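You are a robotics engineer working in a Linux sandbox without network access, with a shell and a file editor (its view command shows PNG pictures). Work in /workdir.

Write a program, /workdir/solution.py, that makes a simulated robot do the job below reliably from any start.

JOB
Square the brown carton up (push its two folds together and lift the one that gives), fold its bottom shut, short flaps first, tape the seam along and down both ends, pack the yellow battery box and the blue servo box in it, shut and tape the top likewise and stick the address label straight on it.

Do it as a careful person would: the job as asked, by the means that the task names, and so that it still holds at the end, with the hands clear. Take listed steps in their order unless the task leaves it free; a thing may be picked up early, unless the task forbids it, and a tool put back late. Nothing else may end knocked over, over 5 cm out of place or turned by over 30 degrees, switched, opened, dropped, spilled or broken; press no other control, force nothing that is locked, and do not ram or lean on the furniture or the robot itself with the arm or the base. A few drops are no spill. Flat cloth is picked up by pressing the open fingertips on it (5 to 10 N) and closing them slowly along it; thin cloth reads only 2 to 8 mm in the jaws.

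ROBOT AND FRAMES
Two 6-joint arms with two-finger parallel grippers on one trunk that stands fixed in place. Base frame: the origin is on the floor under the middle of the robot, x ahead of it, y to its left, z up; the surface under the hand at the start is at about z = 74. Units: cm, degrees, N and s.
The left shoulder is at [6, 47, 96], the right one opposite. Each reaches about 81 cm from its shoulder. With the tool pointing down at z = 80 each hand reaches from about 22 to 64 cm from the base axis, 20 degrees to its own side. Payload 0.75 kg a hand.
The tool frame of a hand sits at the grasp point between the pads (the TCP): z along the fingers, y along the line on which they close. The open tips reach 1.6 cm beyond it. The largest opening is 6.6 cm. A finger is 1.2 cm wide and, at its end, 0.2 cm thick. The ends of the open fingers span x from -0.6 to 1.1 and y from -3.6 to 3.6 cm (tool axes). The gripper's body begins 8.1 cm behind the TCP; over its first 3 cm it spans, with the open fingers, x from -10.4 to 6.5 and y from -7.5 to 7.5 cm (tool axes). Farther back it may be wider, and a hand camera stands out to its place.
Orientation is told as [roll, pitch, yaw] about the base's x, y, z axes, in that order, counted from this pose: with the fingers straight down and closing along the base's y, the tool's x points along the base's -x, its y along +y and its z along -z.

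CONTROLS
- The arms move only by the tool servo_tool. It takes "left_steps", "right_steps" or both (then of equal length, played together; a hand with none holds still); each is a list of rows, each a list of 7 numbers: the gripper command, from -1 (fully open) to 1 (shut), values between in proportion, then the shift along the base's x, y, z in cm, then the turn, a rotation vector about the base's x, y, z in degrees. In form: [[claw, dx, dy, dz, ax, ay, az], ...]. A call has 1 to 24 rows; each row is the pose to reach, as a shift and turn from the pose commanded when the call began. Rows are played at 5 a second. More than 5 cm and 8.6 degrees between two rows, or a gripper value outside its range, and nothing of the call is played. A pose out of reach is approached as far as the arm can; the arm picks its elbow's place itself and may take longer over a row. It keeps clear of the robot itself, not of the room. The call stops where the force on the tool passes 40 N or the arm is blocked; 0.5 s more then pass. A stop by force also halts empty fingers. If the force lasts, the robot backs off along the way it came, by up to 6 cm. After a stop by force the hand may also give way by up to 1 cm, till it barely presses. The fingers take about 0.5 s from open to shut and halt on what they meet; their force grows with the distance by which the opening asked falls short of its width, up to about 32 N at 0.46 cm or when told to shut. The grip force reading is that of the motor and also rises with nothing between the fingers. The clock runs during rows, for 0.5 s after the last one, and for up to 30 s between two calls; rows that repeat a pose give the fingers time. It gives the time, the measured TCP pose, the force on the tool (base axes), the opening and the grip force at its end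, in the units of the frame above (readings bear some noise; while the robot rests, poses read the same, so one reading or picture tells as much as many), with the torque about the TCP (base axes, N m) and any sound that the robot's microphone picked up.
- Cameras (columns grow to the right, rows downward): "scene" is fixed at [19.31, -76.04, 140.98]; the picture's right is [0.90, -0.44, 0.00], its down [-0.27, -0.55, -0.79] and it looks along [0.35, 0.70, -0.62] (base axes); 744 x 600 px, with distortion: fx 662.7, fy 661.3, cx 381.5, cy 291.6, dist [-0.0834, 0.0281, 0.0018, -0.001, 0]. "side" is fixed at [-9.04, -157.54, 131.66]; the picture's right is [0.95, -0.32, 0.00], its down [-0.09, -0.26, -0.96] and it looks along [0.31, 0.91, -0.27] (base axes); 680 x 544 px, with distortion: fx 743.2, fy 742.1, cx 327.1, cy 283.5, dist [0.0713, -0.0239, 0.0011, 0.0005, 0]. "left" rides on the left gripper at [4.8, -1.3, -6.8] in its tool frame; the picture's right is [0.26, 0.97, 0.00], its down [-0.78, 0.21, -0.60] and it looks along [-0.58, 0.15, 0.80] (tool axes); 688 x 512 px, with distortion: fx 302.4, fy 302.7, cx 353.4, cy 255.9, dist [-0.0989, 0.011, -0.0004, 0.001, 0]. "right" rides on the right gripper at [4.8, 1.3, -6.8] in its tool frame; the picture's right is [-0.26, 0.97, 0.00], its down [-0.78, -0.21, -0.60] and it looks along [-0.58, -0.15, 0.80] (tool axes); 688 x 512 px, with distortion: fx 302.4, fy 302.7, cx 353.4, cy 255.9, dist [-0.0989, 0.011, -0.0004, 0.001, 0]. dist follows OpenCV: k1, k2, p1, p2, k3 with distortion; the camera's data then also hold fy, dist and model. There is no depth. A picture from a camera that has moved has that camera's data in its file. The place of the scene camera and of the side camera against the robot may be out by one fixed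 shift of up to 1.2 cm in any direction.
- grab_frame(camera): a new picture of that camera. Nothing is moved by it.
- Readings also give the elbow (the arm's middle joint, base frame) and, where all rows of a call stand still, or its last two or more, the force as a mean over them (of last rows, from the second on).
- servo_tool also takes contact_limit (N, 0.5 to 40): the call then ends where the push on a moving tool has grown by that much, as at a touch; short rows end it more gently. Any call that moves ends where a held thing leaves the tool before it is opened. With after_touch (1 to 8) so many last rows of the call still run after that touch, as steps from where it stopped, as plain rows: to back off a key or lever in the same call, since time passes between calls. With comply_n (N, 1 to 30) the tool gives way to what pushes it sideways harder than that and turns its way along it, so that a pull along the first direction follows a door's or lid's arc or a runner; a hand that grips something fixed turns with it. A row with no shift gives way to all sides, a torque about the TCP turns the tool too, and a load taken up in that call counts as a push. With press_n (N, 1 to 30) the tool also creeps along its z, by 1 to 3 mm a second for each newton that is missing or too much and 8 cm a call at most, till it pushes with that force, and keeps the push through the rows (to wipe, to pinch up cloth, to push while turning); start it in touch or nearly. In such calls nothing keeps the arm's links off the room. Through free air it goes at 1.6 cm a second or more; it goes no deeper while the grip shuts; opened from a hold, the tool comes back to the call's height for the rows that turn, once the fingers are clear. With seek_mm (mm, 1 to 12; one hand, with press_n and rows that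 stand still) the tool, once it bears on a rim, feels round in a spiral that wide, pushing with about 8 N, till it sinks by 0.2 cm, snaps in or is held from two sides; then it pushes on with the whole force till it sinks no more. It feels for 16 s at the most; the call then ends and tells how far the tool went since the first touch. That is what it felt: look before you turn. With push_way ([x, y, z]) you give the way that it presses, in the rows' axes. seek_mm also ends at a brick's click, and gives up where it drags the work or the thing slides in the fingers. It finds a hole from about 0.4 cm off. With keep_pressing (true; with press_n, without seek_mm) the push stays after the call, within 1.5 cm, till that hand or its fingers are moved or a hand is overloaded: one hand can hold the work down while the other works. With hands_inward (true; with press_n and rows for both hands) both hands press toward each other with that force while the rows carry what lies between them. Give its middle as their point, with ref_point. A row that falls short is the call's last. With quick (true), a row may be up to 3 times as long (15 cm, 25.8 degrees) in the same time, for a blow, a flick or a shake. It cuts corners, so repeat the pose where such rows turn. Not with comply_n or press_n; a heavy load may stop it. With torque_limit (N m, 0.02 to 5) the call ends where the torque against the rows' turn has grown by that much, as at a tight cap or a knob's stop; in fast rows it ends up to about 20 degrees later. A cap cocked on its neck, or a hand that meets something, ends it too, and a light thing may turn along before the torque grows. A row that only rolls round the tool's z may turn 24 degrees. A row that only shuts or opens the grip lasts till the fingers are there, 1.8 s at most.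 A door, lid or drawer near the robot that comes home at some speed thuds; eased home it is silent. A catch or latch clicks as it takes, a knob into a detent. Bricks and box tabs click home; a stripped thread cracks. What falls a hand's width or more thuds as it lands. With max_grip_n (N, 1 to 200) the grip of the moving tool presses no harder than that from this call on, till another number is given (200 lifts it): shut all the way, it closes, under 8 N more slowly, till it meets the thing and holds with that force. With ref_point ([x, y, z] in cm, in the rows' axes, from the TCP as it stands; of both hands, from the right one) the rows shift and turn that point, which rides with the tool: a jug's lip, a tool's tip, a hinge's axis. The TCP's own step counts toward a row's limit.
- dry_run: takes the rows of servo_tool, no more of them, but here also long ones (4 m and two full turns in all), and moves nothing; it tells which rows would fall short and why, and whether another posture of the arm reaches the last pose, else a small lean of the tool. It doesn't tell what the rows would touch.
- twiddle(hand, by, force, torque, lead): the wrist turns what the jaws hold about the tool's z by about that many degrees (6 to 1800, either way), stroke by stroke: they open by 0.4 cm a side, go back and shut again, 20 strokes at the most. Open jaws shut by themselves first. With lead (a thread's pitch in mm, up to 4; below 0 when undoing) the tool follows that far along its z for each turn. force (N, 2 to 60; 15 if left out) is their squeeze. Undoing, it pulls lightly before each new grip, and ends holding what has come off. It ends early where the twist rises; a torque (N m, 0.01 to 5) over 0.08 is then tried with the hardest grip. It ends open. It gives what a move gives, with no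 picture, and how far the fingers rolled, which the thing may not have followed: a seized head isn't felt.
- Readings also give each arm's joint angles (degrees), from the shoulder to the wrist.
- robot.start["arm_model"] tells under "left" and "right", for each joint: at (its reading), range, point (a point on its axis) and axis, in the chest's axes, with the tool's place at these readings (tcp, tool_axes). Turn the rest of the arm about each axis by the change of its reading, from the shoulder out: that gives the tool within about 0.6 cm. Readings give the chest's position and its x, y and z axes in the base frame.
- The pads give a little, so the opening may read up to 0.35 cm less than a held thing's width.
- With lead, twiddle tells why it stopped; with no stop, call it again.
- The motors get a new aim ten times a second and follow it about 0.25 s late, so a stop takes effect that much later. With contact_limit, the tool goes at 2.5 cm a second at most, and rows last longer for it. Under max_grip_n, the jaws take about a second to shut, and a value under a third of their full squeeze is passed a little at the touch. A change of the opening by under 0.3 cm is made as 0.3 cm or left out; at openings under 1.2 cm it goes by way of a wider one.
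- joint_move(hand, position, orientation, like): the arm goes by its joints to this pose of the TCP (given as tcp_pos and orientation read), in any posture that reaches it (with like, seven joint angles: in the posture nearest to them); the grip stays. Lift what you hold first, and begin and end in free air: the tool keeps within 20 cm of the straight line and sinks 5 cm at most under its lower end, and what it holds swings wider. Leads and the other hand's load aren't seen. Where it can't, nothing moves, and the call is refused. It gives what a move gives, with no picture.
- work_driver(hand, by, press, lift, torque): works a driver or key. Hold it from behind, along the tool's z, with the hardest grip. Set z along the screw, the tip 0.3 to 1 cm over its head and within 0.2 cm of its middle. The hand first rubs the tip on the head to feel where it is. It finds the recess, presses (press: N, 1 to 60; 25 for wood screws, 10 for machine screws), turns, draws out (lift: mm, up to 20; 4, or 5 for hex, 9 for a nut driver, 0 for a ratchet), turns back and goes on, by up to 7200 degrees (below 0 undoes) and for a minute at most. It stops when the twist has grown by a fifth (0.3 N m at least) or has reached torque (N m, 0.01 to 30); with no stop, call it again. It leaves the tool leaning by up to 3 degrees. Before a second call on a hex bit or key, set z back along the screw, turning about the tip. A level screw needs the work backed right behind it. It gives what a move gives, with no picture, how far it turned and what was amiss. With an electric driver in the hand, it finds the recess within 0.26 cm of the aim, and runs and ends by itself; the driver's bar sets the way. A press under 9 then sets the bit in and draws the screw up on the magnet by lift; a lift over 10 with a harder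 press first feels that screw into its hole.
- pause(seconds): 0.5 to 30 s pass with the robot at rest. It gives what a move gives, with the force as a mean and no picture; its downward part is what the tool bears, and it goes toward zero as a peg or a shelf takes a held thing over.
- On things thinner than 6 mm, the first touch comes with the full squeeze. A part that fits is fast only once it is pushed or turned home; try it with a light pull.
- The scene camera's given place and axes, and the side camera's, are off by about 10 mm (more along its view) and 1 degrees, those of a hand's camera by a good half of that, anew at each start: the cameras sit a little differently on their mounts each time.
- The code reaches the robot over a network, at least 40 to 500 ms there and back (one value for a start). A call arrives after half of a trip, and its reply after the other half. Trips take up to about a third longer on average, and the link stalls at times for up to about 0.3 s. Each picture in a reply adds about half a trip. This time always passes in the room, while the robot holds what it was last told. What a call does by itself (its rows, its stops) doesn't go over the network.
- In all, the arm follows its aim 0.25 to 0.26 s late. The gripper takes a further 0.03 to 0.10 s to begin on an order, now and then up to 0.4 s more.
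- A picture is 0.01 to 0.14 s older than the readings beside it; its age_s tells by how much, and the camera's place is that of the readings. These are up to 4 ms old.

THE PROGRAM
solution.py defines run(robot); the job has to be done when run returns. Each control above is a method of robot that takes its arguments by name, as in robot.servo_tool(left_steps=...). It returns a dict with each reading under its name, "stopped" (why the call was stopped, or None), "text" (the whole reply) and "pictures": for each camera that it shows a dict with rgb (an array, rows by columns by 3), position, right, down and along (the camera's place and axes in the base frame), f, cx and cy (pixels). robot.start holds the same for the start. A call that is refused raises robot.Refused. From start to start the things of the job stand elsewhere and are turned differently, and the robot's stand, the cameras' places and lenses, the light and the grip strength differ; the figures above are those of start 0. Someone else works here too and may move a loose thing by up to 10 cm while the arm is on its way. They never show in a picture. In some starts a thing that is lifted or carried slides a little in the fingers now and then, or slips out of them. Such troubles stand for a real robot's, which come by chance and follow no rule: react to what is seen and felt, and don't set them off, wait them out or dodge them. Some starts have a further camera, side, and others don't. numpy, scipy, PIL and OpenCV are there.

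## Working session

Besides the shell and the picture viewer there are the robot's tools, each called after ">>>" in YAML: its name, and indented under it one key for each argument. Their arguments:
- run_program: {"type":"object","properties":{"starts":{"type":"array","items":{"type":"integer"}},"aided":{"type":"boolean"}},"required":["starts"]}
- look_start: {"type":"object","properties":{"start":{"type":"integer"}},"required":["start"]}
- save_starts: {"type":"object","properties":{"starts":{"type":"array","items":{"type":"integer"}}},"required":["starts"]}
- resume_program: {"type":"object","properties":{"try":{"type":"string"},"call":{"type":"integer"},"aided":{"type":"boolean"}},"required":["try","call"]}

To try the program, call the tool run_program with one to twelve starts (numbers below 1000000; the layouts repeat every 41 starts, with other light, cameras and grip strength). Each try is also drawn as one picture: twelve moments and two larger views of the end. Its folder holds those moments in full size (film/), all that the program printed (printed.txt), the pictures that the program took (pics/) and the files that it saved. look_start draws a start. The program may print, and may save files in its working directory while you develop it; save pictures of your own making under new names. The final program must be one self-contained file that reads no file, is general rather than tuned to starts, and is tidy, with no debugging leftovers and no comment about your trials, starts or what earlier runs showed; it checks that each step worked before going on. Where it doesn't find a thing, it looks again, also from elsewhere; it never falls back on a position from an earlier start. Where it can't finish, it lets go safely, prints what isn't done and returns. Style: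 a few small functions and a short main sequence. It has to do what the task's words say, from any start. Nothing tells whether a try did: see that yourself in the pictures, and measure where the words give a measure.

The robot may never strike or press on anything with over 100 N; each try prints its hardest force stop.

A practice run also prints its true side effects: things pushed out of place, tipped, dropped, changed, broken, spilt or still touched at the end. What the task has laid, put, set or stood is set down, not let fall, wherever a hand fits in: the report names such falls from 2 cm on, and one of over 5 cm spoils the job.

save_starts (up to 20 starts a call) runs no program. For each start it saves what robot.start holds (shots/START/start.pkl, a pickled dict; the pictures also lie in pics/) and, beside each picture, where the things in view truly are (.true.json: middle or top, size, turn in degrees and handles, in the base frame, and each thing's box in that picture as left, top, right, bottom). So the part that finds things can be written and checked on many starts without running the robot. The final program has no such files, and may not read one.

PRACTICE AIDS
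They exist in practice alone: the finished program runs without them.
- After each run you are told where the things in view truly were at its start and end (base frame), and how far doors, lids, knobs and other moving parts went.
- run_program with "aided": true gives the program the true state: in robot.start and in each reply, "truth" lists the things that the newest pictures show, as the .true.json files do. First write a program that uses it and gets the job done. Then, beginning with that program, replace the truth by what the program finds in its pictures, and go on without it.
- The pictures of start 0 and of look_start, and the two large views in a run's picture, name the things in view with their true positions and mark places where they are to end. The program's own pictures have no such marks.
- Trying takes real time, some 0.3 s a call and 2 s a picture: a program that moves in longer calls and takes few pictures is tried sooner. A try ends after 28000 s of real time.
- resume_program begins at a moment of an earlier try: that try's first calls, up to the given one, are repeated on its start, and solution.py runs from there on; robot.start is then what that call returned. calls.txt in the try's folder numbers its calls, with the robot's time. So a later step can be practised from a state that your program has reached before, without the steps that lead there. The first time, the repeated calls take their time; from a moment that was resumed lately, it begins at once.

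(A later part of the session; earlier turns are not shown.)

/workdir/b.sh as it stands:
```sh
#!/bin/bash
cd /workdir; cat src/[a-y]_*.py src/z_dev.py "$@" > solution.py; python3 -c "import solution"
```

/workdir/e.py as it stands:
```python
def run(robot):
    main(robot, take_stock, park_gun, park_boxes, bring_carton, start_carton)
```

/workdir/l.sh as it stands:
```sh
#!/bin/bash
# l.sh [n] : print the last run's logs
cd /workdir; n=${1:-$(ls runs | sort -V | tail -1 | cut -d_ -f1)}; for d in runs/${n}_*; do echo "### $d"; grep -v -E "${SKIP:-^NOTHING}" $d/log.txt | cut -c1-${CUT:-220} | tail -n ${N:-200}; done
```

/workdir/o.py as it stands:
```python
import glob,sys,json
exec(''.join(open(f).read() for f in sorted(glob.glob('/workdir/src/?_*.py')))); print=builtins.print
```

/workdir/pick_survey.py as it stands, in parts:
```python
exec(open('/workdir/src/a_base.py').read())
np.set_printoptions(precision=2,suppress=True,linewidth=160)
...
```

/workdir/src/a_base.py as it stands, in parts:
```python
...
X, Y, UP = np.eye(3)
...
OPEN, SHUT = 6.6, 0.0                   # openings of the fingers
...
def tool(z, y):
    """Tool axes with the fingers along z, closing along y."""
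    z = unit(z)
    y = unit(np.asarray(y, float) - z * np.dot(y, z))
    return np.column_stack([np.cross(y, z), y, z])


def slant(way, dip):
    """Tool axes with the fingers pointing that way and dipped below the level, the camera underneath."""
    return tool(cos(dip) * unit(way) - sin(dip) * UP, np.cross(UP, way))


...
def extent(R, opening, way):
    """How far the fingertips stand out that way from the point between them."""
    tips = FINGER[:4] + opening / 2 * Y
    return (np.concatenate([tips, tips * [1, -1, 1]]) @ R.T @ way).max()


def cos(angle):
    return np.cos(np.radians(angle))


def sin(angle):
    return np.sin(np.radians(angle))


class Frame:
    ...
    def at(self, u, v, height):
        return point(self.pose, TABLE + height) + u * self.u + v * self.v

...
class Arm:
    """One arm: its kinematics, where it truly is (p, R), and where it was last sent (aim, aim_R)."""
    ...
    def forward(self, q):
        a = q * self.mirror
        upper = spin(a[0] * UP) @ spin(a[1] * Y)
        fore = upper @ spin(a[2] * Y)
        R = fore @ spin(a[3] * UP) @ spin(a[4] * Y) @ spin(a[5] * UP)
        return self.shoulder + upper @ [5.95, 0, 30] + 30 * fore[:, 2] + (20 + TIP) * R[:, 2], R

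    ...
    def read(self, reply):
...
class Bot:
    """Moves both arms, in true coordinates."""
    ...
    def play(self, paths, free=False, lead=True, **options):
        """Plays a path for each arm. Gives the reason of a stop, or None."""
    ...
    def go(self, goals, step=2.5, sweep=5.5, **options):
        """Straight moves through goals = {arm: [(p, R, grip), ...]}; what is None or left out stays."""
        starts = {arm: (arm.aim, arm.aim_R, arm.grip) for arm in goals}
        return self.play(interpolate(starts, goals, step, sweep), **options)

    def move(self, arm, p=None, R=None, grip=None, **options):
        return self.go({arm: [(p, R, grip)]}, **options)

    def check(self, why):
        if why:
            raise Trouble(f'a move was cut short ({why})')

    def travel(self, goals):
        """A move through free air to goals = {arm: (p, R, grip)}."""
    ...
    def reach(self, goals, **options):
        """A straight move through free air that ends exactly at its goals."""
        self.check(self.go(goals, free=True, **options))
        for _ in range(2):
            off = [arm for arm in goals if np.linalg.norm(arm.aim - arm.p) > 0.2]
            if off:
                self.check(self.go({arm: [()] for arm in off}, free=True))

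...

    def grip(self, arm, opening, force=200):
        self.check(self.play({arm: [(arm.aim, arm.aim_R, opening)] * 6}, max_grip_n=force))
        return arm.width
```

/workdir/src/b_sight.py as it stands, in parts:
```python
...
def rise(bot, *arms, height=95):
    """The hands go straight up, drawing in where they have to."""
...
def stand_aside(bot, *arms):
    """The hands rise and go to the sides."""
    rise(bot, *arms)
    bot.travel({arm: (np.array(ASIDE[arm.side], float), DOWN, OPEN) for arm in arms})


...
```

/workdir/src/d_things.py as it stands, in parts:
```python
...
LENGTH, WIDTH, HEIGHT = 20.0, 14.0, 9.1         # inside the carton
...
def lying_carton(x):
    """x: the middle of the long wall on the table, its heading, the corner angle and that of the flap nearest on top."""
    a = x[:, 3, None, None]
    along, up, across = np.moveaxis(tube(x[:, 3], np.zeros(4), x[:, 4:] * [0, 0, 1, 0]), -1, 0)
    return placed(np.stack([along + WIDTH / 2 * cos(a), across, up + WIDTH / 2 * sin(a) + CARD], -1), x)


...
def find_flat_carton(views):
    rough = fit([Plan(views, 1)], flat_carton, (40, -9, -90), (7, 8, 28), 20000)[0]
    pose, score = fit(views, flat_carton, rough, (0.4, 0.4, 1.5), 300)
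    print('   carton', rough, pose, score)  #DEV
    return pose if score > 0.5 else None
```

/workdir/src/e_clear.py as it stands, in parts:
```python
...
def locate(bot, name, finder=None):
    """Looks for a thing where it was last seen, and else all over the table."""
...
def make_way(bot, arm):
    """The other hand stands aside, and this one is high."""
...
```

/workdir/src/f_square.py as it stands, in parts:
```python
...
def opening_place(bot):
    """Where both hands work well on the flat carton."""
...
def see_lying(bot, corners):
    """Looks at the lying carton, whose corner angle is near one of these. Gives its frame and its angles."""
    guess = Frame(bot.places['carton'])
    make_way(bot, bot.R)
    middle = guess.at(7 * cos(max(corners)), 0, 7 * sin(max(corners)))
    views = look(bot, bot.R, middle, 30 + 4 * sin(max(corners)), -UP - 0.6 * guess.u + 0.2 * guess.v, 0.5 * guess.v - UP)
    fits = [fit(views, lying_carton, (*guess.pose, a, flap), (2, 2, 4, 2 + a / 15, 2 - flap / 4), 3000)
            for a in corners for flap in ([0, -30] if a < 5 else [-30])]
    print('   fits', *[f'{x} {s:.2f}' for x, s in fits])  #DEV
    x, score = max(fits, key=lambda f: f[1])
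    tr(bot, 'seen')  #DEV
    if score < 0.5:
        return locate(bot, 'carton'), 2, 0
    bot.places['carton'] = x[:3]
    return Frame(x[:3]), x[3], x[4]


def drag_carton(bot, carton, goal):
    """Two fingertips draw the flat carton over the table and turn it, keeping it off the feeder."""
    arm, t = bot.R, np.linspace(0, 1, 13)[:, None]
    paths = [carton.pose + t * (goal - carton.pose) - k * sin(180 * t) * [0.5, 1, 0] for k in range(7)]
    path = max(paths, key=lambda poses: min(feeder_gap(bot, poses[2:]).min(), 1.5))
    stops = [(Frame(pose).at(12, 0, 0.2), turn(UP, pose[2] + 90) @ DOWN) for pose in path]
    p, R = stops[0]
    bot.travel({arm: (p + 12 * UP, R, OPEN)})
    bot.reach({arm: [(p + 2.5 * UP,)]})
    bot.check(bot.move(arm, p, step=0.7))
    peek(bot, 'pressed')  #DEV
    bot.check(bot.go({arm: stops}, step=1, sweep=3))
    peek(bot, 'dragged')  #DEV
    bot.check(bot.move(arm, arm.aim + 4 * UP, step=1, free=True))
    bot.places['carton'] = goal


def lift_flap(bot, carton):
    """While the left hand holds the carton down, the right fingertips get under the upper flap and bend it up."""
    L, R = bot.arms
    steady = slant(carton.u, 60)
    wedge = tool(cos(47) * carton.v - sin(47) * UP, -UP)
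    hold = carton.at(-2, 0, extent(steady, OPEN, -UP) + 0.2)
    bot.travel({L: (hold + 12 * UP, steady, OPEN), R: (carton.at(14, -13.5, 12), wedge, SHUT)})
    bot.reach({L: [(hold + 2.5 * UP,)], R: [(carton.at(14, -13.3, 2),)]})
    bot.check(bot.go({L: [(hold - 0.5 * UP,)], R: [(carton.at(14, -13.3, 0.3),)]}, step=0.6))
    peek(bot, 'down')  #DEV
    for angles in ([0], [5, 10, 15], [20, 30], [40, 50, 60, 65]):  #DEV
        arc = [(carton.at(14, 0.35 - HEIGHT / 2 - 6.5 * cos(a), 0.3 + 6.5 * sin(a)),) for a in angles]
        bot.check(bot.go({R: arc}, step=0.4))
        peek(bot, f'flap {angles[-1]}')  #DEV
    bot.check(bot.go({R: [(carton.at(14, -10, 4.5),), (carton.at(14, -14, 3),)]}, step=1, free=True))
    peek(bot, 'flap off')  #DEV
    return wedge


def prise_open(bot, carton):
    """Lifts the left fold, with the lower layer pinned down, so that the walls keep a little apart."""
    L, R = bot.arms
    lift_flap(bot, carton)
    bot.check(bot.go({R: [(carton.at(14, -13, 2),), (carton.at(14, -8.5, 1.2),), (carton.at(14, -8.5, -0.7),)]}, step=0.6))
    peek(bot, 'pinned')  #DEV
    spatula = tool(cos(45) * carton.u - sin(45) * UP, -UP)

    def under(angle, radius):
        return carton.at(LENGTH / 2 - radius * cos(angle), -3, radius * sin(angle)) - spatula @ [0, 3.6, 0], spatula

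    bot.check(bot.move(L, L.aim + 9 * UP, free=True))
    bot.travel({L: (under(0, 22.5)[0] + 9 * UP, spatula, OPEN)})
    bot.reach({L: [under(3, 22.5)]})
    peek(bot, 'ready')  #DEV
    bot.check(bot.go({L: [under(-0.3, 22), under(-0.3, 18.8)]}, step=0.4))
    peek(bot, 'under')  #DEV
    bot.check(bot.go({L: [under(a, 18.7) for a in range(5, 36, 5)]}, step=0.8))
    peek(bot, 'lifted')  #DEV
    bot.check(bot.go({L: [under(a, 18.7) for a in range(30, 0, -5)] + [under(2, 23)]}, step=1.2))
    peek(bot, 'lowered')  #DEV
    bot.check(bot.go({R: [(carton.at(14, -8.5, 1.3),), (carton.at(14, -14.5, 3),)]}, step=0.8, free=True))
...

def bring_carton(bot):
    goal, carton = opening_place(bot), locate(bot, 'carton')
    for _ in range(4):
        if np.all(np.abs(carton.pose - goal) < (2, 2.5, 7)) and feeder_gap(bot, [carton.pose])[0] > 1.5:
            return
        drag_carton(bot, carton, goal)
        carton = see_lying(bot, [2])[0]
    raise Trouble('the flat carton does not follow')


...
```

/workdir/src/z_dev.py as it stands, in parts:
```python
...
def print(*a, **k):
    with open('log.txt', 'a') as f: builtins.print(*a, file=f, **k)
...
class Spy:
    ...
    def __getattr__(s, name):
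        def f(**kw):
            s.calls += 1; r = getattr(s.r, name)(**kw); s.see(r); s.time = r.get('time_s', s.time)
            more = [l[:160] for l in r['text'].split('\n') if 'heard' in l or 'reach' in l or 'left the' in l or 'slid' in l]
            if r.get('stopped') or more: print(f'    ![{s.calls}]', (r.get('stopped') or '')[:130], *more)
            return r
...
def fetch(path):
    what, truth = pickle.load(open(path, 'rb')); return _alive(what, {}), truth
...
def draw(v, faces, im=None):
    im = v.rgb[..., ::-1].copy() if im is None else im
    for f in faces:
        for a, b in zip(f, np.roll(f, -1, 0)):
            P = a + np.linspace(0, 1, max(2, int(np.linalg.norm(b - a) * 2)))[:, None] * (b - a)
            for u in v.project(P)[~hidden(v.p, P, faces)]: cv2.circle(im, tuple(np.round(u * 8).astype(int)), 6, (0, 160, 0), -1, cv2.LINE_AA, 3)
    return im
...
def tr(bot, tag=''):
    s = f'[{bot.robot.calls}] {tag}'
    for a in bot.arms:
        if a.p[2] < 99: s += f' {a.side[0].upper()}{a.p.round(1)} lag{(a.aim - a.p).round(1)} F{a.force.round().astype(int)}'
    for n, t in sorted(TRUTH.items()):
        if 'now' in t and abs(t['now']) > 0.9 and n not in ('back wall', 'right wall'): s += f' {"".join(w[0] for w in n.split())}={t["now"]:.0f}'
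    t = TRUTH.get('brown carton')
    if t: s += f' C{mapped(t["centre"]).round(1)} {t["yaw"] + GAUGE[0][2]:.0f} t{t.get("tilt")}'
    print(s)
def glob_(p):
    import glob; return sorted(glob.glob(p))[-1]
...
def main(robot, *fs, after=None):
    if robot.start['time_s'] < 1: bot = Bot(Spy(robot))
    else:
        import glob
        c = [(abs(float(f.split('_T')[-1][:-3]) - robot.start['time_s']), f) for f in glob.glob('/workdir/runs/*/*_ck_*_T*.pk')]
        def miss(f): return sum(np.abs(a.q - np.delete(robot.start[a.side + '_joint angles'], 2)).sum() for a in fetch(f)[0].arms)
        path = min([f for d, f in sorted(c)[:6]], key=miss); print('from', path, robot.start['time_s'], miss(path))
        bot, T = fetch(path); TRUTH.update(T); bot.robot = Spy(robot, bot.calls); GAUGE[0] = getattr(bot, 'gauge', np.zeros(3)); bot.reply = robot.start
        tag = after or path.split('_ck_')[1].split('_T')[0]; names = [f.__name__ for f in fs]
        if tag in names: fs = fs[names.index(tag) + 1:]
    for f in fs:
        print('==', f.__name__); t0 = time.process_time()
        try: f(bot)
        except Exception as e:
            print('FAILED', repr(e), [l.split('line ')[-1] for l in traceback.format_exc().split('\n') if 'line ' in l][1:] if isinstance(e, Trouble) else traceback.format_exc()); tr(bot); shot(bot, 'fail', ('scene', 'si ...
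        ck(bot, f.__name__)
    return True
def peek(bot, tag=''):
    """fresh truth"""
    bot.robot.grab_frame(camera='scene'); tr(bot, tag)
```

View /workdir/v/a.png

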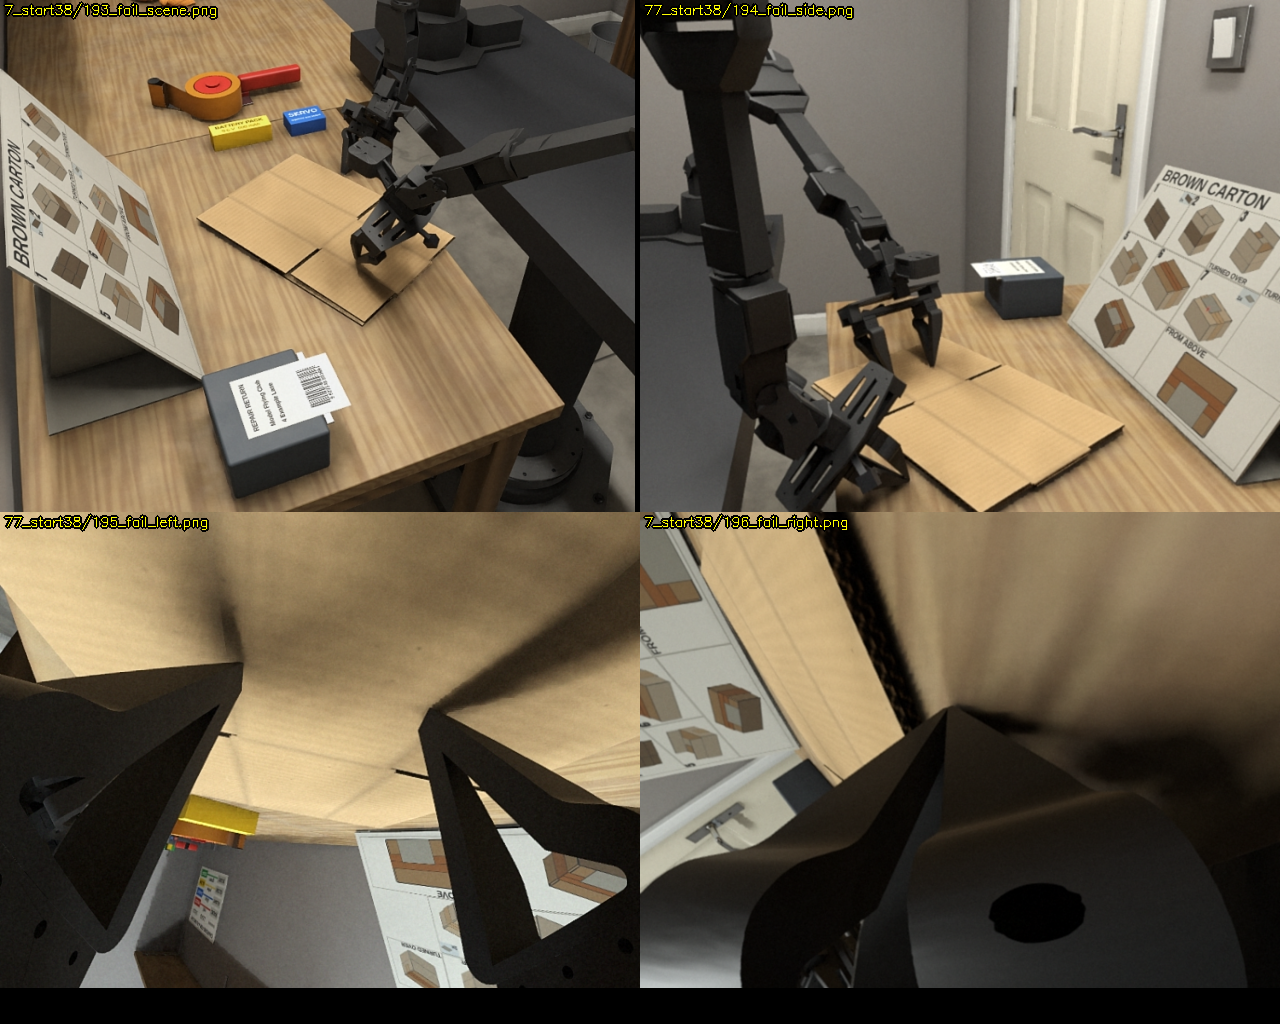

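```bash
cd /workdir
python3 - <<'E'
s=open('src/a_base.py').read()
s=s.replace('''    def grip(self, arm, opening, force=200):''','''    def feel(self, arm, p):
        """The hand comes down on what it should touch at p, and lifts off. Gives how much higher that was."""
        self.reach({arm: [(p + 1.5 * UP,)]})
        self.check(self.move(arm, p - 0.6 * UP, step=0.5))
        higher = (arm.p - p) * UP
        self.reach({arm: [(p + higher + 0.9 * UP,)]}, step=0.7)
        print('   felt', arm.side, higher[2].round(2))  #DEV
        return higher

    def grip(self, arm, opening, force=200):''')
open('src/a_base.py','w').write(s)
s=open('src/f_square.py').read()
s=s.replace('''    p, R = stops[0]
    bot.travel''','''    p, R = stops[0]
    make_way(bot, arm)
    bot.travel''')
a=s.index('def lift_flap'); b=s.index('def bring_carton')
s=s[:a]+'''def lift_flap(bot, carton):
    """While the left hand holds the carton down, the right fingertips get under the upper flap and bend it up."""
    L, R = bot.arms
    steady = slant(carton.u, 60)
    wedge = tool(cos(47) * carton.v - sin(47) * UP, -UP)
    hold = carton.at(-2, 0, extent(steady, OPEN, -UP) + 1)
    bot.travel({L: (hold + 12 * UP, steady, OPEN), R: (carton.at(14, -13, 12), wedge, SHUT)})
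    bot.reach({L: [(hold + 1.5 * UP,)]})
    bot.check(bot.move(L, hold - 1.4 * UP, step=0.6))
    higher = bot.feel(R, carton.at(14, -12.6, 0.2))
    bot.reach({R: [(carton.at(14, -12.3, 0.6) + higher,)]}, step=0.3)
    peek(bot, 'down')  #DEV
    for angles in ([0], [5, 10, 15], [20, 30], [40, 50, 60, 65]):  #DEV
        arc = [(carton.at(14, 0.35 - HEIGHT / 2 - 6.4 * cos(a), 0.65 + 6.4 * sin(a)) + higher,) for a in angles]
        bot.check(bot.go({R: arc}, step=0.4))
        peek(bot, f'flap {angles[-1]}')  #DEV
    bot.check(bot.go({R: [(carton.at(14, -10, 4.5),), (carton.at(14, -14, 3),)]}, step=1, free=True))
    peek(bot, 'flap off')  #DEV


def prise_open(bot, carton):
    """Lifts the left fold, with the lower layer pinned down, so that the walls keep a little apart."""
    L, R = bot.arms
    lift_flap(bot, carton)
    bot.check(bot.go({R: [(carton.at(14, -13, 2),), (carton.at(14, -8.5, 1.4),), (carton.at(14, -8.5, -0.7),)]}, step=0.6))
    peek(bot, 'pinned')  #DEV
    spatula = tool(cos(45) * carton.u - sin(45) * UP, -UP)

    def under(angle, radius):
        return carton.at(LENGTH / 2 - radius * cos(angle), -3, radius * sin(angle)) - spatula @ [0, 3.6, 0] + higher,

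    higher = 0 * UP
    bot.check(bot.move(L, L.aim + 9 * UP, free=True))
    bot.travel({L: (under(0, 21.6)[0] + 9 * UP, spatula, OPEN)})
    higher = bot.feel(L, under(0, 21.6)[0])
    bot.reach({L: [under(0.7, 21.2)]}, step=0.3)
    peek(bot, 'ready')  #DEV
    bot.check(bot.go({L: [under(0.8, 19.4), under(2, 18.7)]}, step=0.4))
    peek(bot, 'under')  #DEV
    bot.check(bot.go({L: [under(a, 18.7) for a in range(5, 36, 5)]}, step=0.8))
    peek(bot, 'lifted')  #DEV
    bot.check(bot.go({L: [under(a, 18.7) for a in range(30, 0, -5)] + [under(3, 23)]}, step=1.2))
    peek(bot, 'lowered')  #DEV
    bot.check(bot.go({R: [(carton.at(14, -8.5, 1.3),), (carton.at(14, -14.5, 3),)]}, step=0.8, free=True))
    peek(bot, 'out')  #DEV
    rise(bot, L, R)


'''+s[b:]
s=s.replace("    if score < 0.5:\n        return locate","    if score < 0.6:\n        return locate")
s=s.replace("goal, carton = opening_place(bot), locate(bot, 'carton')","goal, carton = opening_place(bot), see_lying(bot, [2])[0]")
open('src/f_square.py','w').write(s)
s=open('src/d_things.py').read()
s=s.replace("return pose if score > 0.5 else None","return pose if score > 0.6 else None")
open('src/d_things.py','w').write(s)
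s=open('src/z_dev.py').read()
s=s.replace("if a.p[2] < 99:","if a.p[2] < 99 and abs(a.p[1]) < 40:").replace("[:130], *more","[:90], *more").replace("print('FAILED', repr(e),","print('FAILED', repr(e)[:90],")
open('src/z_dev.py','w').write(s)
E
./b.sh e.py
```

```text
(no output)
```

>>> resume_program:
  try: "077_start38"
  call: 185
  aided: true

```text
start 38: the program ran to its end; ended at 505 s after 31 calls; force stops 1, the hardest at 40 N; side effects: parcel left is still touched; parcel back bottom is still touched; picture: runs/078_start38/film.png
truly, at the start (base frame, cm): brown carton middle [39.0, 0.8, 74.2], turned -100.0 degrees; yellow battery box middle [49.6, 15.2, 75.7], turned -89.0 degrees; brown carton inside top [35.1, 1.5, 81.3], turned -100.0 degrees; blue servo box middle [59.3, -1.3, 75.4], turned 58.0 degrees; address label middle [58.0, 18.0, 81.5], turned -90.0 degrees; brown carton back wall middle [36.6, -13.0, 75.1], turned to 178.0 degrees (shut 90.0, open 0.0); brown carton back bottom flap middle [28.6, -11.6, 75.1], turned to 0.0 degrees (shut 90.0, open 0.0); brown carton right wall middle [36.0, -16.0, 74.4], turned to 2.0 degrees (shut 90.0, open 0.0); brown carton right bottom flap middle [28.4, -14.6, 74.4], turned to -0.0 degrees (shut 90.0, open 0.0); brown carton back top flap middle [44.6, -14.4, 75.1], turned to 0.0 degrees (shut 90.0, open 0.0); brown carton right top flap middle [43.7, -17.3, 74.4], turned to -0.0 degrees (shut 90.0, open 0.0); brown carton front bottom flap middle [31.0, 2.2, 74.2], turned to 0.0 degrees (shut 90.0, open 0.0); brown carton left wall middle [39.5, 3.7, 74.8], turned to 2.0 degrees (shut 90.0, open 0.0); brown carton left bottom flap middle [31.9, 5.1, 74.8], turned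 to 0.0 degrees (shut 90.0, open 0.0); brown carton front top flap middle [47.0, -0.6, 74.2], turned to 0.0 degrees (shut 90.0, open 0.0); brown carton left top flap middle [47.2, 2.4, 74.8], turned to 0.0 degrees (shut 90.0, open 0.0)
truly, at the end (base frame, cm): brown carton middle [39.1, -7.5, 74.2], turned -59.0 degrees; yellow battery box middle [46.9, -43.2, 75.7], turned 179.0 degrees; brown carton inside top [35.7, -9.5, 81.3], turned -59.0 degrees; blue servo box middle [34.3, -43.3, 75.4], turned 180.0 degrees; address label middle [58.0, 18.0, 81.5], turned -90.0 degrees; brown carton left wall middle [37.5, -4.9, 74.8], turned to 2.0 degrees (shut 90.0, open 0.0); brown carton back bottom flap middle [39.3, -23.7, 75.0], turned to 0.6 degrees (shut 90.0, open 0.0); brown carton right bottom flap middle [41.1, -26.1, 74.4], turned to -0.1 degrees (shut 90.0, open 0.0); brown carton left bottom flap middle [30.9, -8.9, 74.8], turned to 0.3 degrees (shut 90.0, open 0.0); brown carton left top flap middle [44.2, -0.9, 74.8], turned to -0.0 degrees (shut 90.0, open 0.0); brown carton front bottom flap middle [32.1, -11.7, 74.2], turned to 0.0 degrees (shut 90.0, open 0.0); brown carton front top flap middle [46.0, -3.3, 74.2], turned to 0.4 degrees (shut 90.0, open 0.0); brown carton back wall middle [46.2, -19.5, 75.1], turned to 178.0 degrees (shut 90.0, open 0.0); brown carton right wall middle [47.8, -22.1, 74.4], turned to 2.0 degrees (shut 90.0, open 0.0); brown carton back top flap middle [53.2, -15.3, 75.1], turned to 0.0 degrees (shut 90.0, open 0.0); brown carton right top flap middle [54.4, -18.1, 74.4], turned to 0.3 degrees (shut 90.0, open 0.0)
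truly, parts that move: brown carton back wall turns from 90 (shut) to 0 (open) degrees: 178 at the start, 178 to 178 on the way, 178 at the end; brown carton back bottom flap turns from 90 (shut) to 0 (open) degrees: 0 at the start, -0.8 to 0.6 on the way, 0.6 at the end; brown carton right wall turns from 90 (shut) to 0 (open) degrees: 2 at the start, 2 to 2 on the way, 2 at the end; brown carton right bottom flap turns from 90 (shut) to 0 (open) degrees: -0 at the start, -0.1 to -0 on the way, -0.1 at the end; brown carton back top flap turns from 90 (shut) to 0 (open) degrees: 0 at the start, 0 to 0 on the way, 0 at the end; brown carton right top flap turns from 90 (shut) to 0 (open) degrees: -0 at the start, -0 to 0.3 on the way, 0.3 at the end; brown carton front bottom flap turns from 90 (shut) to 0 (open) degrees: 0 at the start, 0 to 0 on the way, 0 at the end; brown carton left wall turns from 90 (shut) to 0 (open) degrees: 2 at the start, 2 to 2 on the way, 2 at the end
```

```bash
cd /workdir; ./l.sh
```

```text
### runs/078_start38
from /workdir/runs/077_start38/03_ck_bring_carton_T463.4.pk 463.4 0.0
== start_carton
   felt right -0.08
[201] down L[37.6 -6.2 75.5] lag[-0.6  0.8 -1.3] F[-3  4  8] R[ 33.8 -25.5  74.1] lag[0.1 0.1 0.4] F[ 6  2 -5] lw=2 C[38.5 -7.5 74.2] -61 t0
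[203] flap 0 L[37.6 -6.2 75.4] lag[-0.7  0.9 -1.3] F[-3  5  7] R[ 34.7 -24.8  74.3] lag[0.7 0.3 0.2] F[-2 -1 -3] lw=2 C[38.6 -7.5 74.2] -61 t0
[205] flap 15 L[37.7 -6.2 75.4] lag[-0.7  0.8 -1.3] F[-1  4  6] R[ 35.  -24.9  76.6] lag[ 0.6  0.5 -0.4] F[ 0  1 -6] lw=2 C[38.7 -7.5 74.2] -61 t0
[207] flap 30 L[37.7 -6.2 75.4] lag[-0.7  0.9 -1.3] F[-1  4  6] R[ 35.9 -24.   78.4] lag[ 0.2 -0.1 -0.6] F[-1  0 -7] lw=2 C[38.7 -7.5 74.2] -61 t0
[209] flap 65 L[37.7 -6.3 75.4] lag[-0.7  0.9 -1.3] F[-2  3  8] R[ 38.3 -22.7  80.9] lag[ 0.3 -0.1 -0.5] F[ 0  0 -6] lw=2 C[38.7 -7.6 74.2] -61 t0
[211] flap off L[37.7 -6.3 75.4] lag[-0.7  0.9 -1.3] F[-2  3  6] R[ 31.9 -26.4  77.5] lag[ 0.5  0.3 -0.5] F[3 1 5] lw=2 C[38.7 -7.6 74.2] -61 t0
    ![212] stopped in row 15 (right hand): the force on the tool passed its limit at 40 N (the readin
FAILED Trouble('a move was cut short (stopped in row 15 (right hand): the force on the tool passe ['1062, in start_carton', '1027, in prise_open', '282, in check']
[212]  L[38.  -6.1 75.5] lag[-1.1  0.7 -1.3] F[ 2 -2  2] R[ 38.3 -23.   75.2] lag[0. 0. 0.] F[-2  0  4] lw=2 C[39.1 -7.3 74.2] -59 t0
```

```bash
cd /workdir; cat > e.py <<'E'
def run(robot):
    bot = Bot(Spy(robot)); stand_aside(bot, *bot.arms)
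    for q0 in ([20, -30, 150, 30, 60, 20], [10, 0, 110, 20, 60, 20], [0, 25, 70, -20, 70, -20], [-10, 40, 40, 20, 60, 0]):
        q0 = np.array(q0, float)
        bot.travel({a: (*a.forward(q0), OPEN) for a in bot.arms})
        res = []
        for s in (1, -1, 1, -1):
            bot.play({a: [(*a.forward(q0 + s * k), OPEN) for k in (2, 4, 5, 4, 3, 2, 1, 0)] for a in bot.arms}, lead=False)
            res.append([a.q - q0 for a in bot.arms])
        res = np.array(res)
        print(q0, 'band', ((res[0] + res[2] - res[1] - res[3]) / 4).round(2).tolist(), 'mean', res.mean(0)[1].round(1), 'rep', np.abs(res[0] - res[2]).max().round(2))
E
./b.sh e.py; cat > t.py <<'E'
exec(open('/workdir/o.py').read())
views, T = fetch('runs/077_start38/02_look.pk'); bot,_=fetch(glob_('runs/077_start38/03_ck*'))
x=np.array([[37.94,-7.14,-61.34,2,0]])
ims=[cv2.resize(draw(v, lying_carton(x)[0]),None,fx=1.3,fy=1.3) for v in views]
cv2.imwrite('v/a.png', np.hstack(ims))
E
python3 t.py
```

```text
(no output)
```

>>> run_program:
  starts: [38,13,5]
  aided: true

```text
start 38: the program ran to its end; ended at 76 s after 25 calls; force stops 0; side effects: none; picture: runs/079_start38/film.png
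truly, at the start (base frame, cm): brown carton middle [39.0, 0.8, 74.2], turned -100.0 degrees; yellow battery box middle [49.6, 15.2, 75.7], turned -89.0 degrees; brown carton inside top [35.1, 1.5, 81.3], turned -100.0 degrees; blue servo box middle [59.3, -1.3, 75.4], turned 58.0 degrees; address label middle [58.0, 18.0, 81.5], turned -90.0 degrees; brown carton back wall middle [36.6, -13.0, 75.1], turned to 178.0 degrees (shut 90.0, open 0.0); brown carton back bottom flap middle [28.6, -11.6, 75.1], turned to 0.0 degrees (shut 90.0, open 0.0); brown carton right wall middle [36.0, -16.0, 74.4], turned to 2.0 degrees (shut 90.0, open 0.0); brown carton right bottom flap middle [28.4, -14.6, 74.4], turned to -0.0 degrees (shut 90.0, open 0.0); brown carton back top flap middle [44.6, -14.4, 75.1], turned to 0.0 degrees (shut 90.0, open 0.0); brown carton right top flap middle [43.7, -17.3, 74.4], turned to -0.0 degrees (shut 90.0, open 0.0); brown carton front bottom flap middle [31.0, 2.2, 74.2], turned to 0.0 degrees (shut 90.0, open 0.0); brown carton left wall middle [39.5, 3.7, 74.8], turned to 2.0 degrees (shut 90.0, open 0.0); brown carton left bottom flap middle [31.9, 5.1, 74.8], turned to 0.0 degrees (shut 90.0, open 0.0); brown carton front top flap middle [47.0, -0.6, 74.2], turned to 0.0 degrees (shut 90.0, open 0.0); brown carton left top flap middle [47.2, 2.4, 74.8], turned to 0.0 degrees (shut 90.0, open 0.0)
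truly, at the end (base frame, cm): brown carton middle [39.0, 0.8, 74.2], turned -100.0 degrees; yellow battery box middle [49.6, 15.2, 75.7], turned -89.0 degrees; brown carton inside top [35.1, 1.5, 81.3], turned -100.0 degrees; blue servo box middle [59.3, -1.3, 75.4], turned 58.0 degrees; address label middle [58.0, 18.0, 81.5], turned -90.0 degrees; door lever middle [92.2, 46.1, 102.1], turned to -0.0 degrees (shut 0.0, open 40.0); door middle [92.2, 75.0, 99.9], turned to 0.0 degrees (shut 0.0, open 100.0); red tape gun middle [43.6, -38.2, 76.9], turned 5.0 degrees
truly, parts that move: brown carton back wall turns from 90 (shut) to 0 (open) degrees: 178 at the start, 178 to 178 on the way, 178 at the end; brown carton back bottom flap turns from 90 (shut) to 0 (open) degrees: 0 at the start, 0 to 0 on the way, 0 at the end; brown carton right wall turns from 90 (shut) to 0 (open) degrees: 2 at the start, 2 to 2 on the way, 2 at the end; brown carton right bottom flap turns from 90 (shut) to 0 (open) degrees: -0 at the start, -0 to -0 on the way, -0 at the end; brown carton back top flap turns from 90 (shut) to 0 (open) degrees: 0 at the start, 0 to 0 on the way, 0 at the end; brown carton right top flap turns from 90 (shut) to 0 (open) degrees: -0 at the start, -0 to -0 on the way, -0 at the end; brown carton front bottom flap turns from 90 (shut) to 0 (open) degrees: 0 at the start, 0 to 0 on the way, 0 at the end; brown carton left wall turns from 90 (shut) to 0 (open) degrees: 2 at the start, 2 to 2 on the way, 2 at the end

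start 13: the program ran to its end; ended at 85 s after 26 calls; force stops 0; side effects: none; picture: runs/079_start13/film.png
truly, at the start (base frame, cm): brown carton middle [37.1, 2.3, 74.2], turned -90.0 degrees; yellow battery box middle [39.3, 23.6, 75.7], turned -106.0 degrees; brown carton inside top [33.2, 2.3, 81.3], turned -90.0 degrees; blue servo box middle [30.3, 22.1, 75.4], turned 24.0 degrees; address label middle [51.9, 19.0, 81.5], turned -102.0 degrees; brown carton back bottom flap middle [29.0, -11.7, 75.1], turned to 0.0 degrees (shut 90.0, open 0.0); brown carton back wall middle [37.1, -11.7, 75.1], turned to 178.0 degrees (shut 90.0, open 0.0); brown carton right bottom flap middle [29.4, -14.7, 74.4], turned to -0.0 degrees (shut 90.0, open 0.0); brown carton front bottom flap middle [29.0, 2.3, 74.2], turned to 0.0 degrees (shut 90.0, open 0.0); brown carton left bottom flap middle [29.4, 5.3, 74.8], turned to 0.0 degrees (shut 90.0, open 0.0); brown carton right wall middle [37.2, -14.8, 74.4], turned to 2.0 degrees (shut 90.0, open 0.0); brown carton left wall middle [37.1, 5.3, 74.8], turned to 2.0 degrees (shut 90.0, open 0.0); brown carton back top flap middle [45.3, -11.7, 75.1], turned to 0.0 degrees (shut 90.0, open 0.0); brown carton right top flap middle [44.9, -14.7, 74.4], turned to -0.0 degrees (shut 90.0, open 0.0); brown carton front top flap middle [45.3, 2.3, 74.2], turned to 0.0 degrees (shut 90.0, open 0.0); brown carton left top flap middle [44.9, 5.3, 74.8], turned to 0.0 degrees (shut 90.0, open 0.0)
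truly, at the end (base frame, cm): brown carton middle [37.1, 2.3, 74.2], turned -90.0 degrees; yellow battery box middle [39.3, 23.6, 75.7], turned -106.0 degrees; brown carton inside top [33.2, 2.3, 81.3], turned -90.0 degrees; blue servo box middle [30.3, 22.1, 75.4], turned 24.0 degrees; address label middle [51.9, 19.0, 81.5], turned -102.0 degrees; door lever middle [87.2, 51.1, 102.1], turned to -0.0 degrees (shut 0.0, open 40.0); door middle [87.2, 80.0, 99.9], turned to 0.0 degrees (shut 0.0, open 100.0); light switch rocker middle [83.6, 15.0, 119.3], turned to 7.0 degrees (shut -7.0, open 7.0); red tape gun middle [42.9, -31.5, 76.9], turned -1.0 degrees
truly, parts that move: brown carton back bottom flap turns from 90 (shut) to 0 (open) degrees: 0 at the start, 0 to 0 on the way, 0 at the end; brown carton back wall turns from 90 (shut) to 0 (open) degrees: 178 at the start, 178 to 178 on the way, 178 at the end; brown carton right bottom flap turns from 90 (shut) to 0 (open) degrees: -0 at the start, -0 to -0 on the way, -0 at the end; brown carton front bottom flap turns from 90 (shut) to 0 (open) degrees: 0 at the start, 0 to 0 on the way, 0 at the end; brown carton left bottom flap turns from 90 (shut) to 0 (open) degrees: 0 at the start, 0 to 0 on the way, 0 at the end; brown carton right wall turns from 90 (shut) to 0 (open) degrees: 2 at the start, 2 to 2 on the way, 2 at the end; brown carton left wall turns from 90 (shut) to 0 (open) degrees: 2 at the start, 2 to 2 on the way, 2 at the end; brown carton back top flap turns from 90 (shut) to 0 (open) degrees: 0 at the start, 0 to 0 on the way, 0 at the end

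start 5: the program ran to its end; ended at 78 s after 26 calls; force stops 0; side effects: none; picture: runs/079_start5/film.png
truly, at the start (base frame, cm): brown carton middle [43.1, -21.9, 74.2], turned -83.0 degrees; yellow battery box middle [45.2, 4.0, 75.7], turned -53.0 degrees; brown carton inside top [39.1, -22.4, 81.3], turned -83.0 degrees; blue servo box middle [34.4, -5.9, 75.4], turned 165.0 degrees; address label middle [54.9, -0.8, 81.5], turned -88.0 degrees; brown carton back wall middle [44.8, -35.8, 75.1], turned to 178.0 degrees (shut 90.0, open 0.0); brown carton back top flap middle [52.8, -34.8, 75.1], turned to 0.0 degrees (shut 90.0, open 0.0); brown carton right wall middle [45.1, -38.8, 74.4], turned to 2.0 degrees (shut 90.0, open 0.0); brown carton back bottom flap middle [36.7, -36.8, 75.1], turned to 0.0 degrees (shut 90.0, open 0.0); brown carton right bottom flap middle [37.5, -39.8, 74.4], turned to -0.0 degrees (shut 90.0, open 0.0); brown carton left wall middle [42.7, -19.0, 74.8], turned to 2.0 degrees (shut 90.0, open 0.0); brown carton front top flap middle [51.1, -21.0, 74.2], turned to 0.0 degrees (shut 90.0, open 0.0); brown carton left top flap middle [50.4, -18.0, 74.8], turned to 0.0 degrees (shut 90.0, open 0.0); brown carton front bottom flap middle [35.0, -22.9, 74.2], turned to 0.0 degrees (shut 90.0, open 0.0); brown carton left bottom flap middle [35.0, -19.9, 74.8], turned to 0.0 degrees (shut 90.0, open 0.0); red tape gun middle [48.1, -51.9, 76.9], turned -3.0 degrees
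truly, at the end (base frame, cm): brown carton middle [43.1, -21.9, 74.2], turned -83.0 degrees; yellow battery box middle [45.2, 4.0, 75.7], turned -53.0 degrees; brown carton inside top [39.1, -22.4, 81.3], turned -83.0 degrees; blue servo box middle [34.4, -5.9, 75.4], turned 165.0 degrees; address label middle [54.9, -0.8, 81.5], turned -88.0 degrees; door middle [92.2, 60.0, 99.9], turned to 0.0 degrees (shut 0.0, open 100.0); door lever middle [92.2, 31.1, 102.1], turned to -0.0 degrees (shut 0.0, open 40.0); carton leaflet middle [76.3, -26.6, 87.3], turned -92.0 degrees; red tape gun middle [48.1, -51.9, 76.9], turned -3.0 degrees; brown carton back top flap middle [52.8, -34.8, 75.1], turned to 0.0 degrees (shut 90.0, open 0.0); brown carton right wall middle [45.1, -38.8, 74.4], turned to 2.0 degrees (shut 90.0, open 0.0)
truly, parts that move: brown carton back wall turns from 90 (shut) to 0 (open) degrees: 178 at the start, 178 to 178 on the way, 178 at the end; brown carton back top flap turns from 90 (shut) to 0 (open) degrees: 0 at the start, 0 to 0 on the way, 0 at the end; brown carton right wall turns from 90 (shut) to 0 (open) degrees: 2 at the start, 2 to 2 on the way, 2 at the end; brown carton back bottom flap turns from 90 (shut) to 0 (open) degrees: 0 at the start, 0 to 0 on the way, 0 at the end; brown carton right bottom flap turns from 90 (shut) to 0 (open) degrees: -0 at the start, -0 to -0 on the way, -0 at the end; brown carton left wall turns from 90 (shut) to 0 (open) degrees: 2 at the start, 2 to 2 on the way, 2 at the end; brown carton front top flap turns from 90 (shut) to 0 (open) degrees: 0 at the start, 0 to 0 on the way, 0 at the end; brown carton left top flap turns from 90 (shut) to 0 (open) degrees: 0 at the start, 0 to 0 on the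 way, 0 at the end
```

```bash
cd /workdir; ./l.sh
```

```text
### runs/079_start13
[ 20. -30. 150.  30.  60.  20.] band [[0.32, 0.72, 0.5, 0.23, 0.15, 0.3], [0.08, 0.55, 0.43, 0.12, 0.4, 0.25]] mean [ 0.1 -0.7  0.5  0.4 -0.  -0.1] rep 0.6
[ 10.   0. 110.  20.  60.  20.] band [[0.17, 0.95, 0.65, 0.23, 0.15, 0.1], [0.27, 1.1, 0.32, 0.18, 0.52, 0.18]] mean [ 0.   0.8 -0.3 -0.3 -0.1  0.3] rep 0.3
[  0.  25.  70. -20.  70. -20.] band [[0.28, 1.17, 0.47, 0.1, 0.33, 0.2], [0.12, 1.12, 0.6, 0.1, 0.15, 0.12]] mean [ 0.   1.2 -0.5 -0.3  0.2 -0.1] rep 0.6
[-10.  40.  40.  20.  60.   0.] band [[0.0, 1.3, 0.22, 0.25, 0.3, 0.07], [0.05, 1.15, 0.65, 0.25, 0.2, 0.07]] mean [-0.2  1.1  0.2  0.8 -0.5 -0.2] rep 2.2
### runs/079_start38
[ 20. -30. 150.  30.  60.  20.] band [[0.12, 0.65, 0.52, 0.18, 0.25, 0.05], [0.27, 0.7, 0.4, 0.1, 0.25, 0.33]] mean [ 0.5 -1.   0.7  0.3 -0.6  0.4] rep 0.8
[ 10.   0. 110.  20.  60.  20.] band [[0.18, 1.02, 0.43, 0.2, 0.35, 0.15], [0.28, 1.05, 0.45, 0.1, 0.2, 0.25]] mean [-0.   1.1 -0.4 -0.2  0.2 -0.1] rep 0.2
[  0.  25.  70. -20.  70. -20.] band [[0.12, 1.3, 0.33, 0.33, 0.45, 0.15], [0.22, 1.28, 0.38, 0.2, 0.28, 0.15]] mean [-0.2  1.5 -0.8 -0.1  0.5 -0.3] rep 0.9
[-10.  40.  40.  20.  60.   0.] band [[0.12, 1.27, 0.52, 0.22, 0.18, 0.1], [0.15, 1.53, -0.12, 0.0, 0.43, 0.3]] mean [-0.2  1.7 -0.6  0.3 -0.  -0. ] rep 0.5
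### runs/079_start5
[ 20. -30. 150.  30.  60.  20.] band [[0.05, 0.85, 0.45, 0.28, 0.12, -0.2], [0.03, 0.52, 0.33, 0.12, 0.27, 0.2]] mean [-0.2 -0.5  0.1  0.2  0.5  0. ] rep 1.3
[ 10.   0. 110.  20.  60.  20.] band [[0.27, 0.88, 0.67, 0.23, 0.15, 0.05], [0.12, 0.77, 0.53, 0.2, 0.25, 0.12]] mean [ 0.   0.5  0.2 -0.2 -0.5  0.2] rep 0.3
[  0.  25.  70. -20.  70. -20.] band [[0.22, 1.2, 0.32, 0.15, 0.5, 0.12], [0.18, 1.27, 0.18, 0.2, 0.35, 0.15]] mean [-0.2  0.9  0.3 -0.3 -0.2 -0.2] rep 0.4
[-10.  40.  40.  20.  60.   0.] band [[0.15, 1.12, 0.5, 0.22, 0.1, 0.1], [0.05, 1.22, 0.35, 0.2, 0.22, 0.15]] mean [-0.1  1.2 -0.4  0.6 -0.2  0. ] rep 1.7
```

View /workdir/v/a.png

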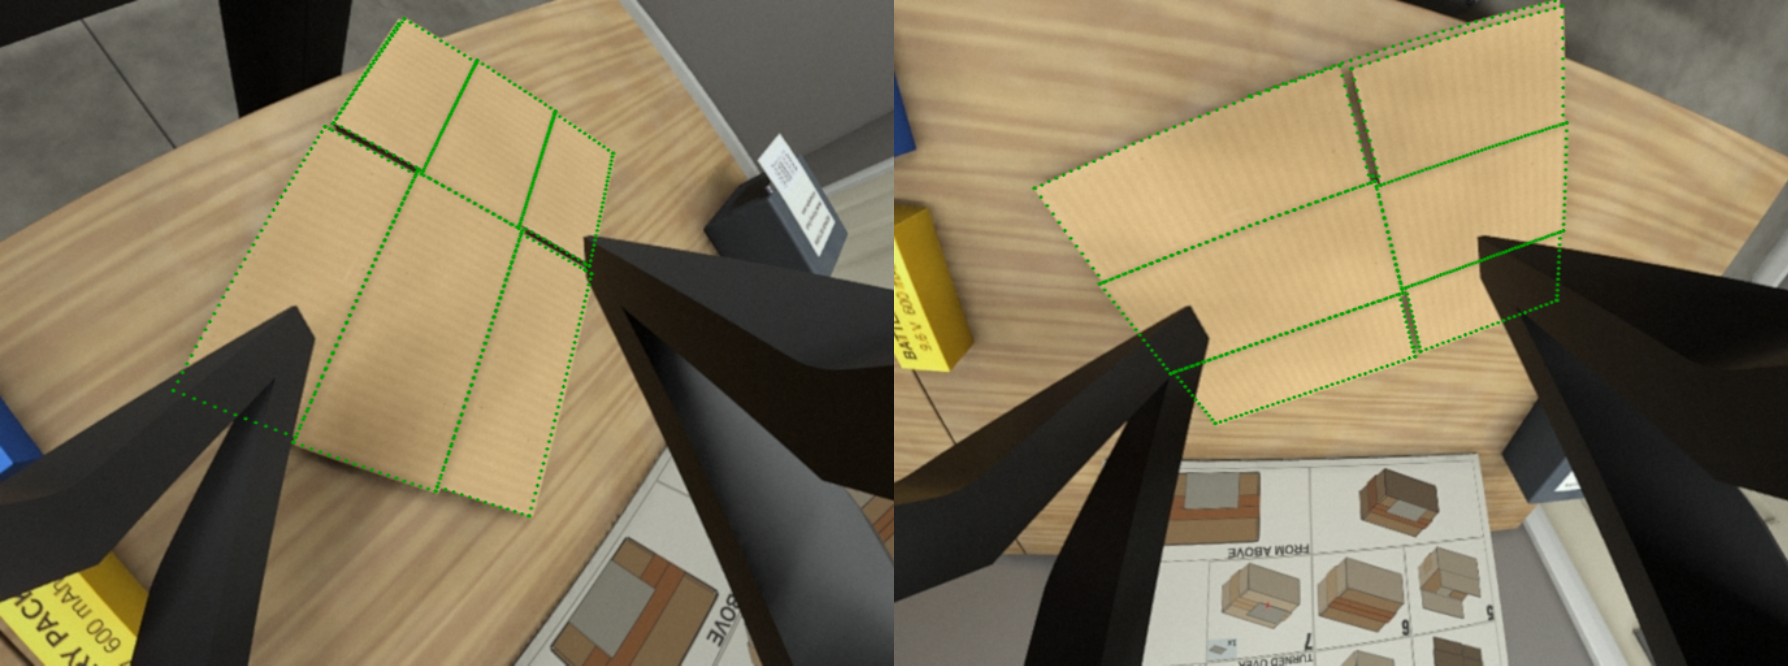

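```bash
cd /workdir; cat > t.py <<'E'
exec(open('/workdir/o.py').read())
import re
A=Arm('right'); rows=[]; 
D=[]
for k,s in enumerate((13,38,5)):
    for l in open(f'runs/079_start{s}/log.txt'):
        q=np.array(re.findall(r'[-\d.]+', l.split('band')[0]),float); m=np.array(re.findall(r'[-\d.]+', l.split('mean')[1].split('rep')[0]),float); D.append((k,q,m))
def reach(q): return 30.6*sin(q[1]+11.2)+30*sin(q[1]+q[2])
def res(x):
    out=[]
    for k,q,m in D:
        sag=np.array([0,x[0]*reach(q)+x[1],x[2],0,0,0])
        (p1,R1),(p0,R0)=A.forward(q+m),A.forward(q+sag)
        out+=list(p1-p0-x[3+3*k:6+3*k])
    return np.r_[out,x[1:3]*0.1]
r=least_squares(res,np.zeros(12)); print(r.x.round(3), r.fun.std())
r=least_squares(lambda x:res(np.r_[0,0,0,x]),np.zeros(9)); print(r.fun.std())
E
python3 t.py
```

```text
[-0.    1.6  -0.19 -0.01 -0.04  0.52  0.   -0.08  0.37 -0.05 -0.08  0.55] 0.10486156478237
0.306190689806542
```

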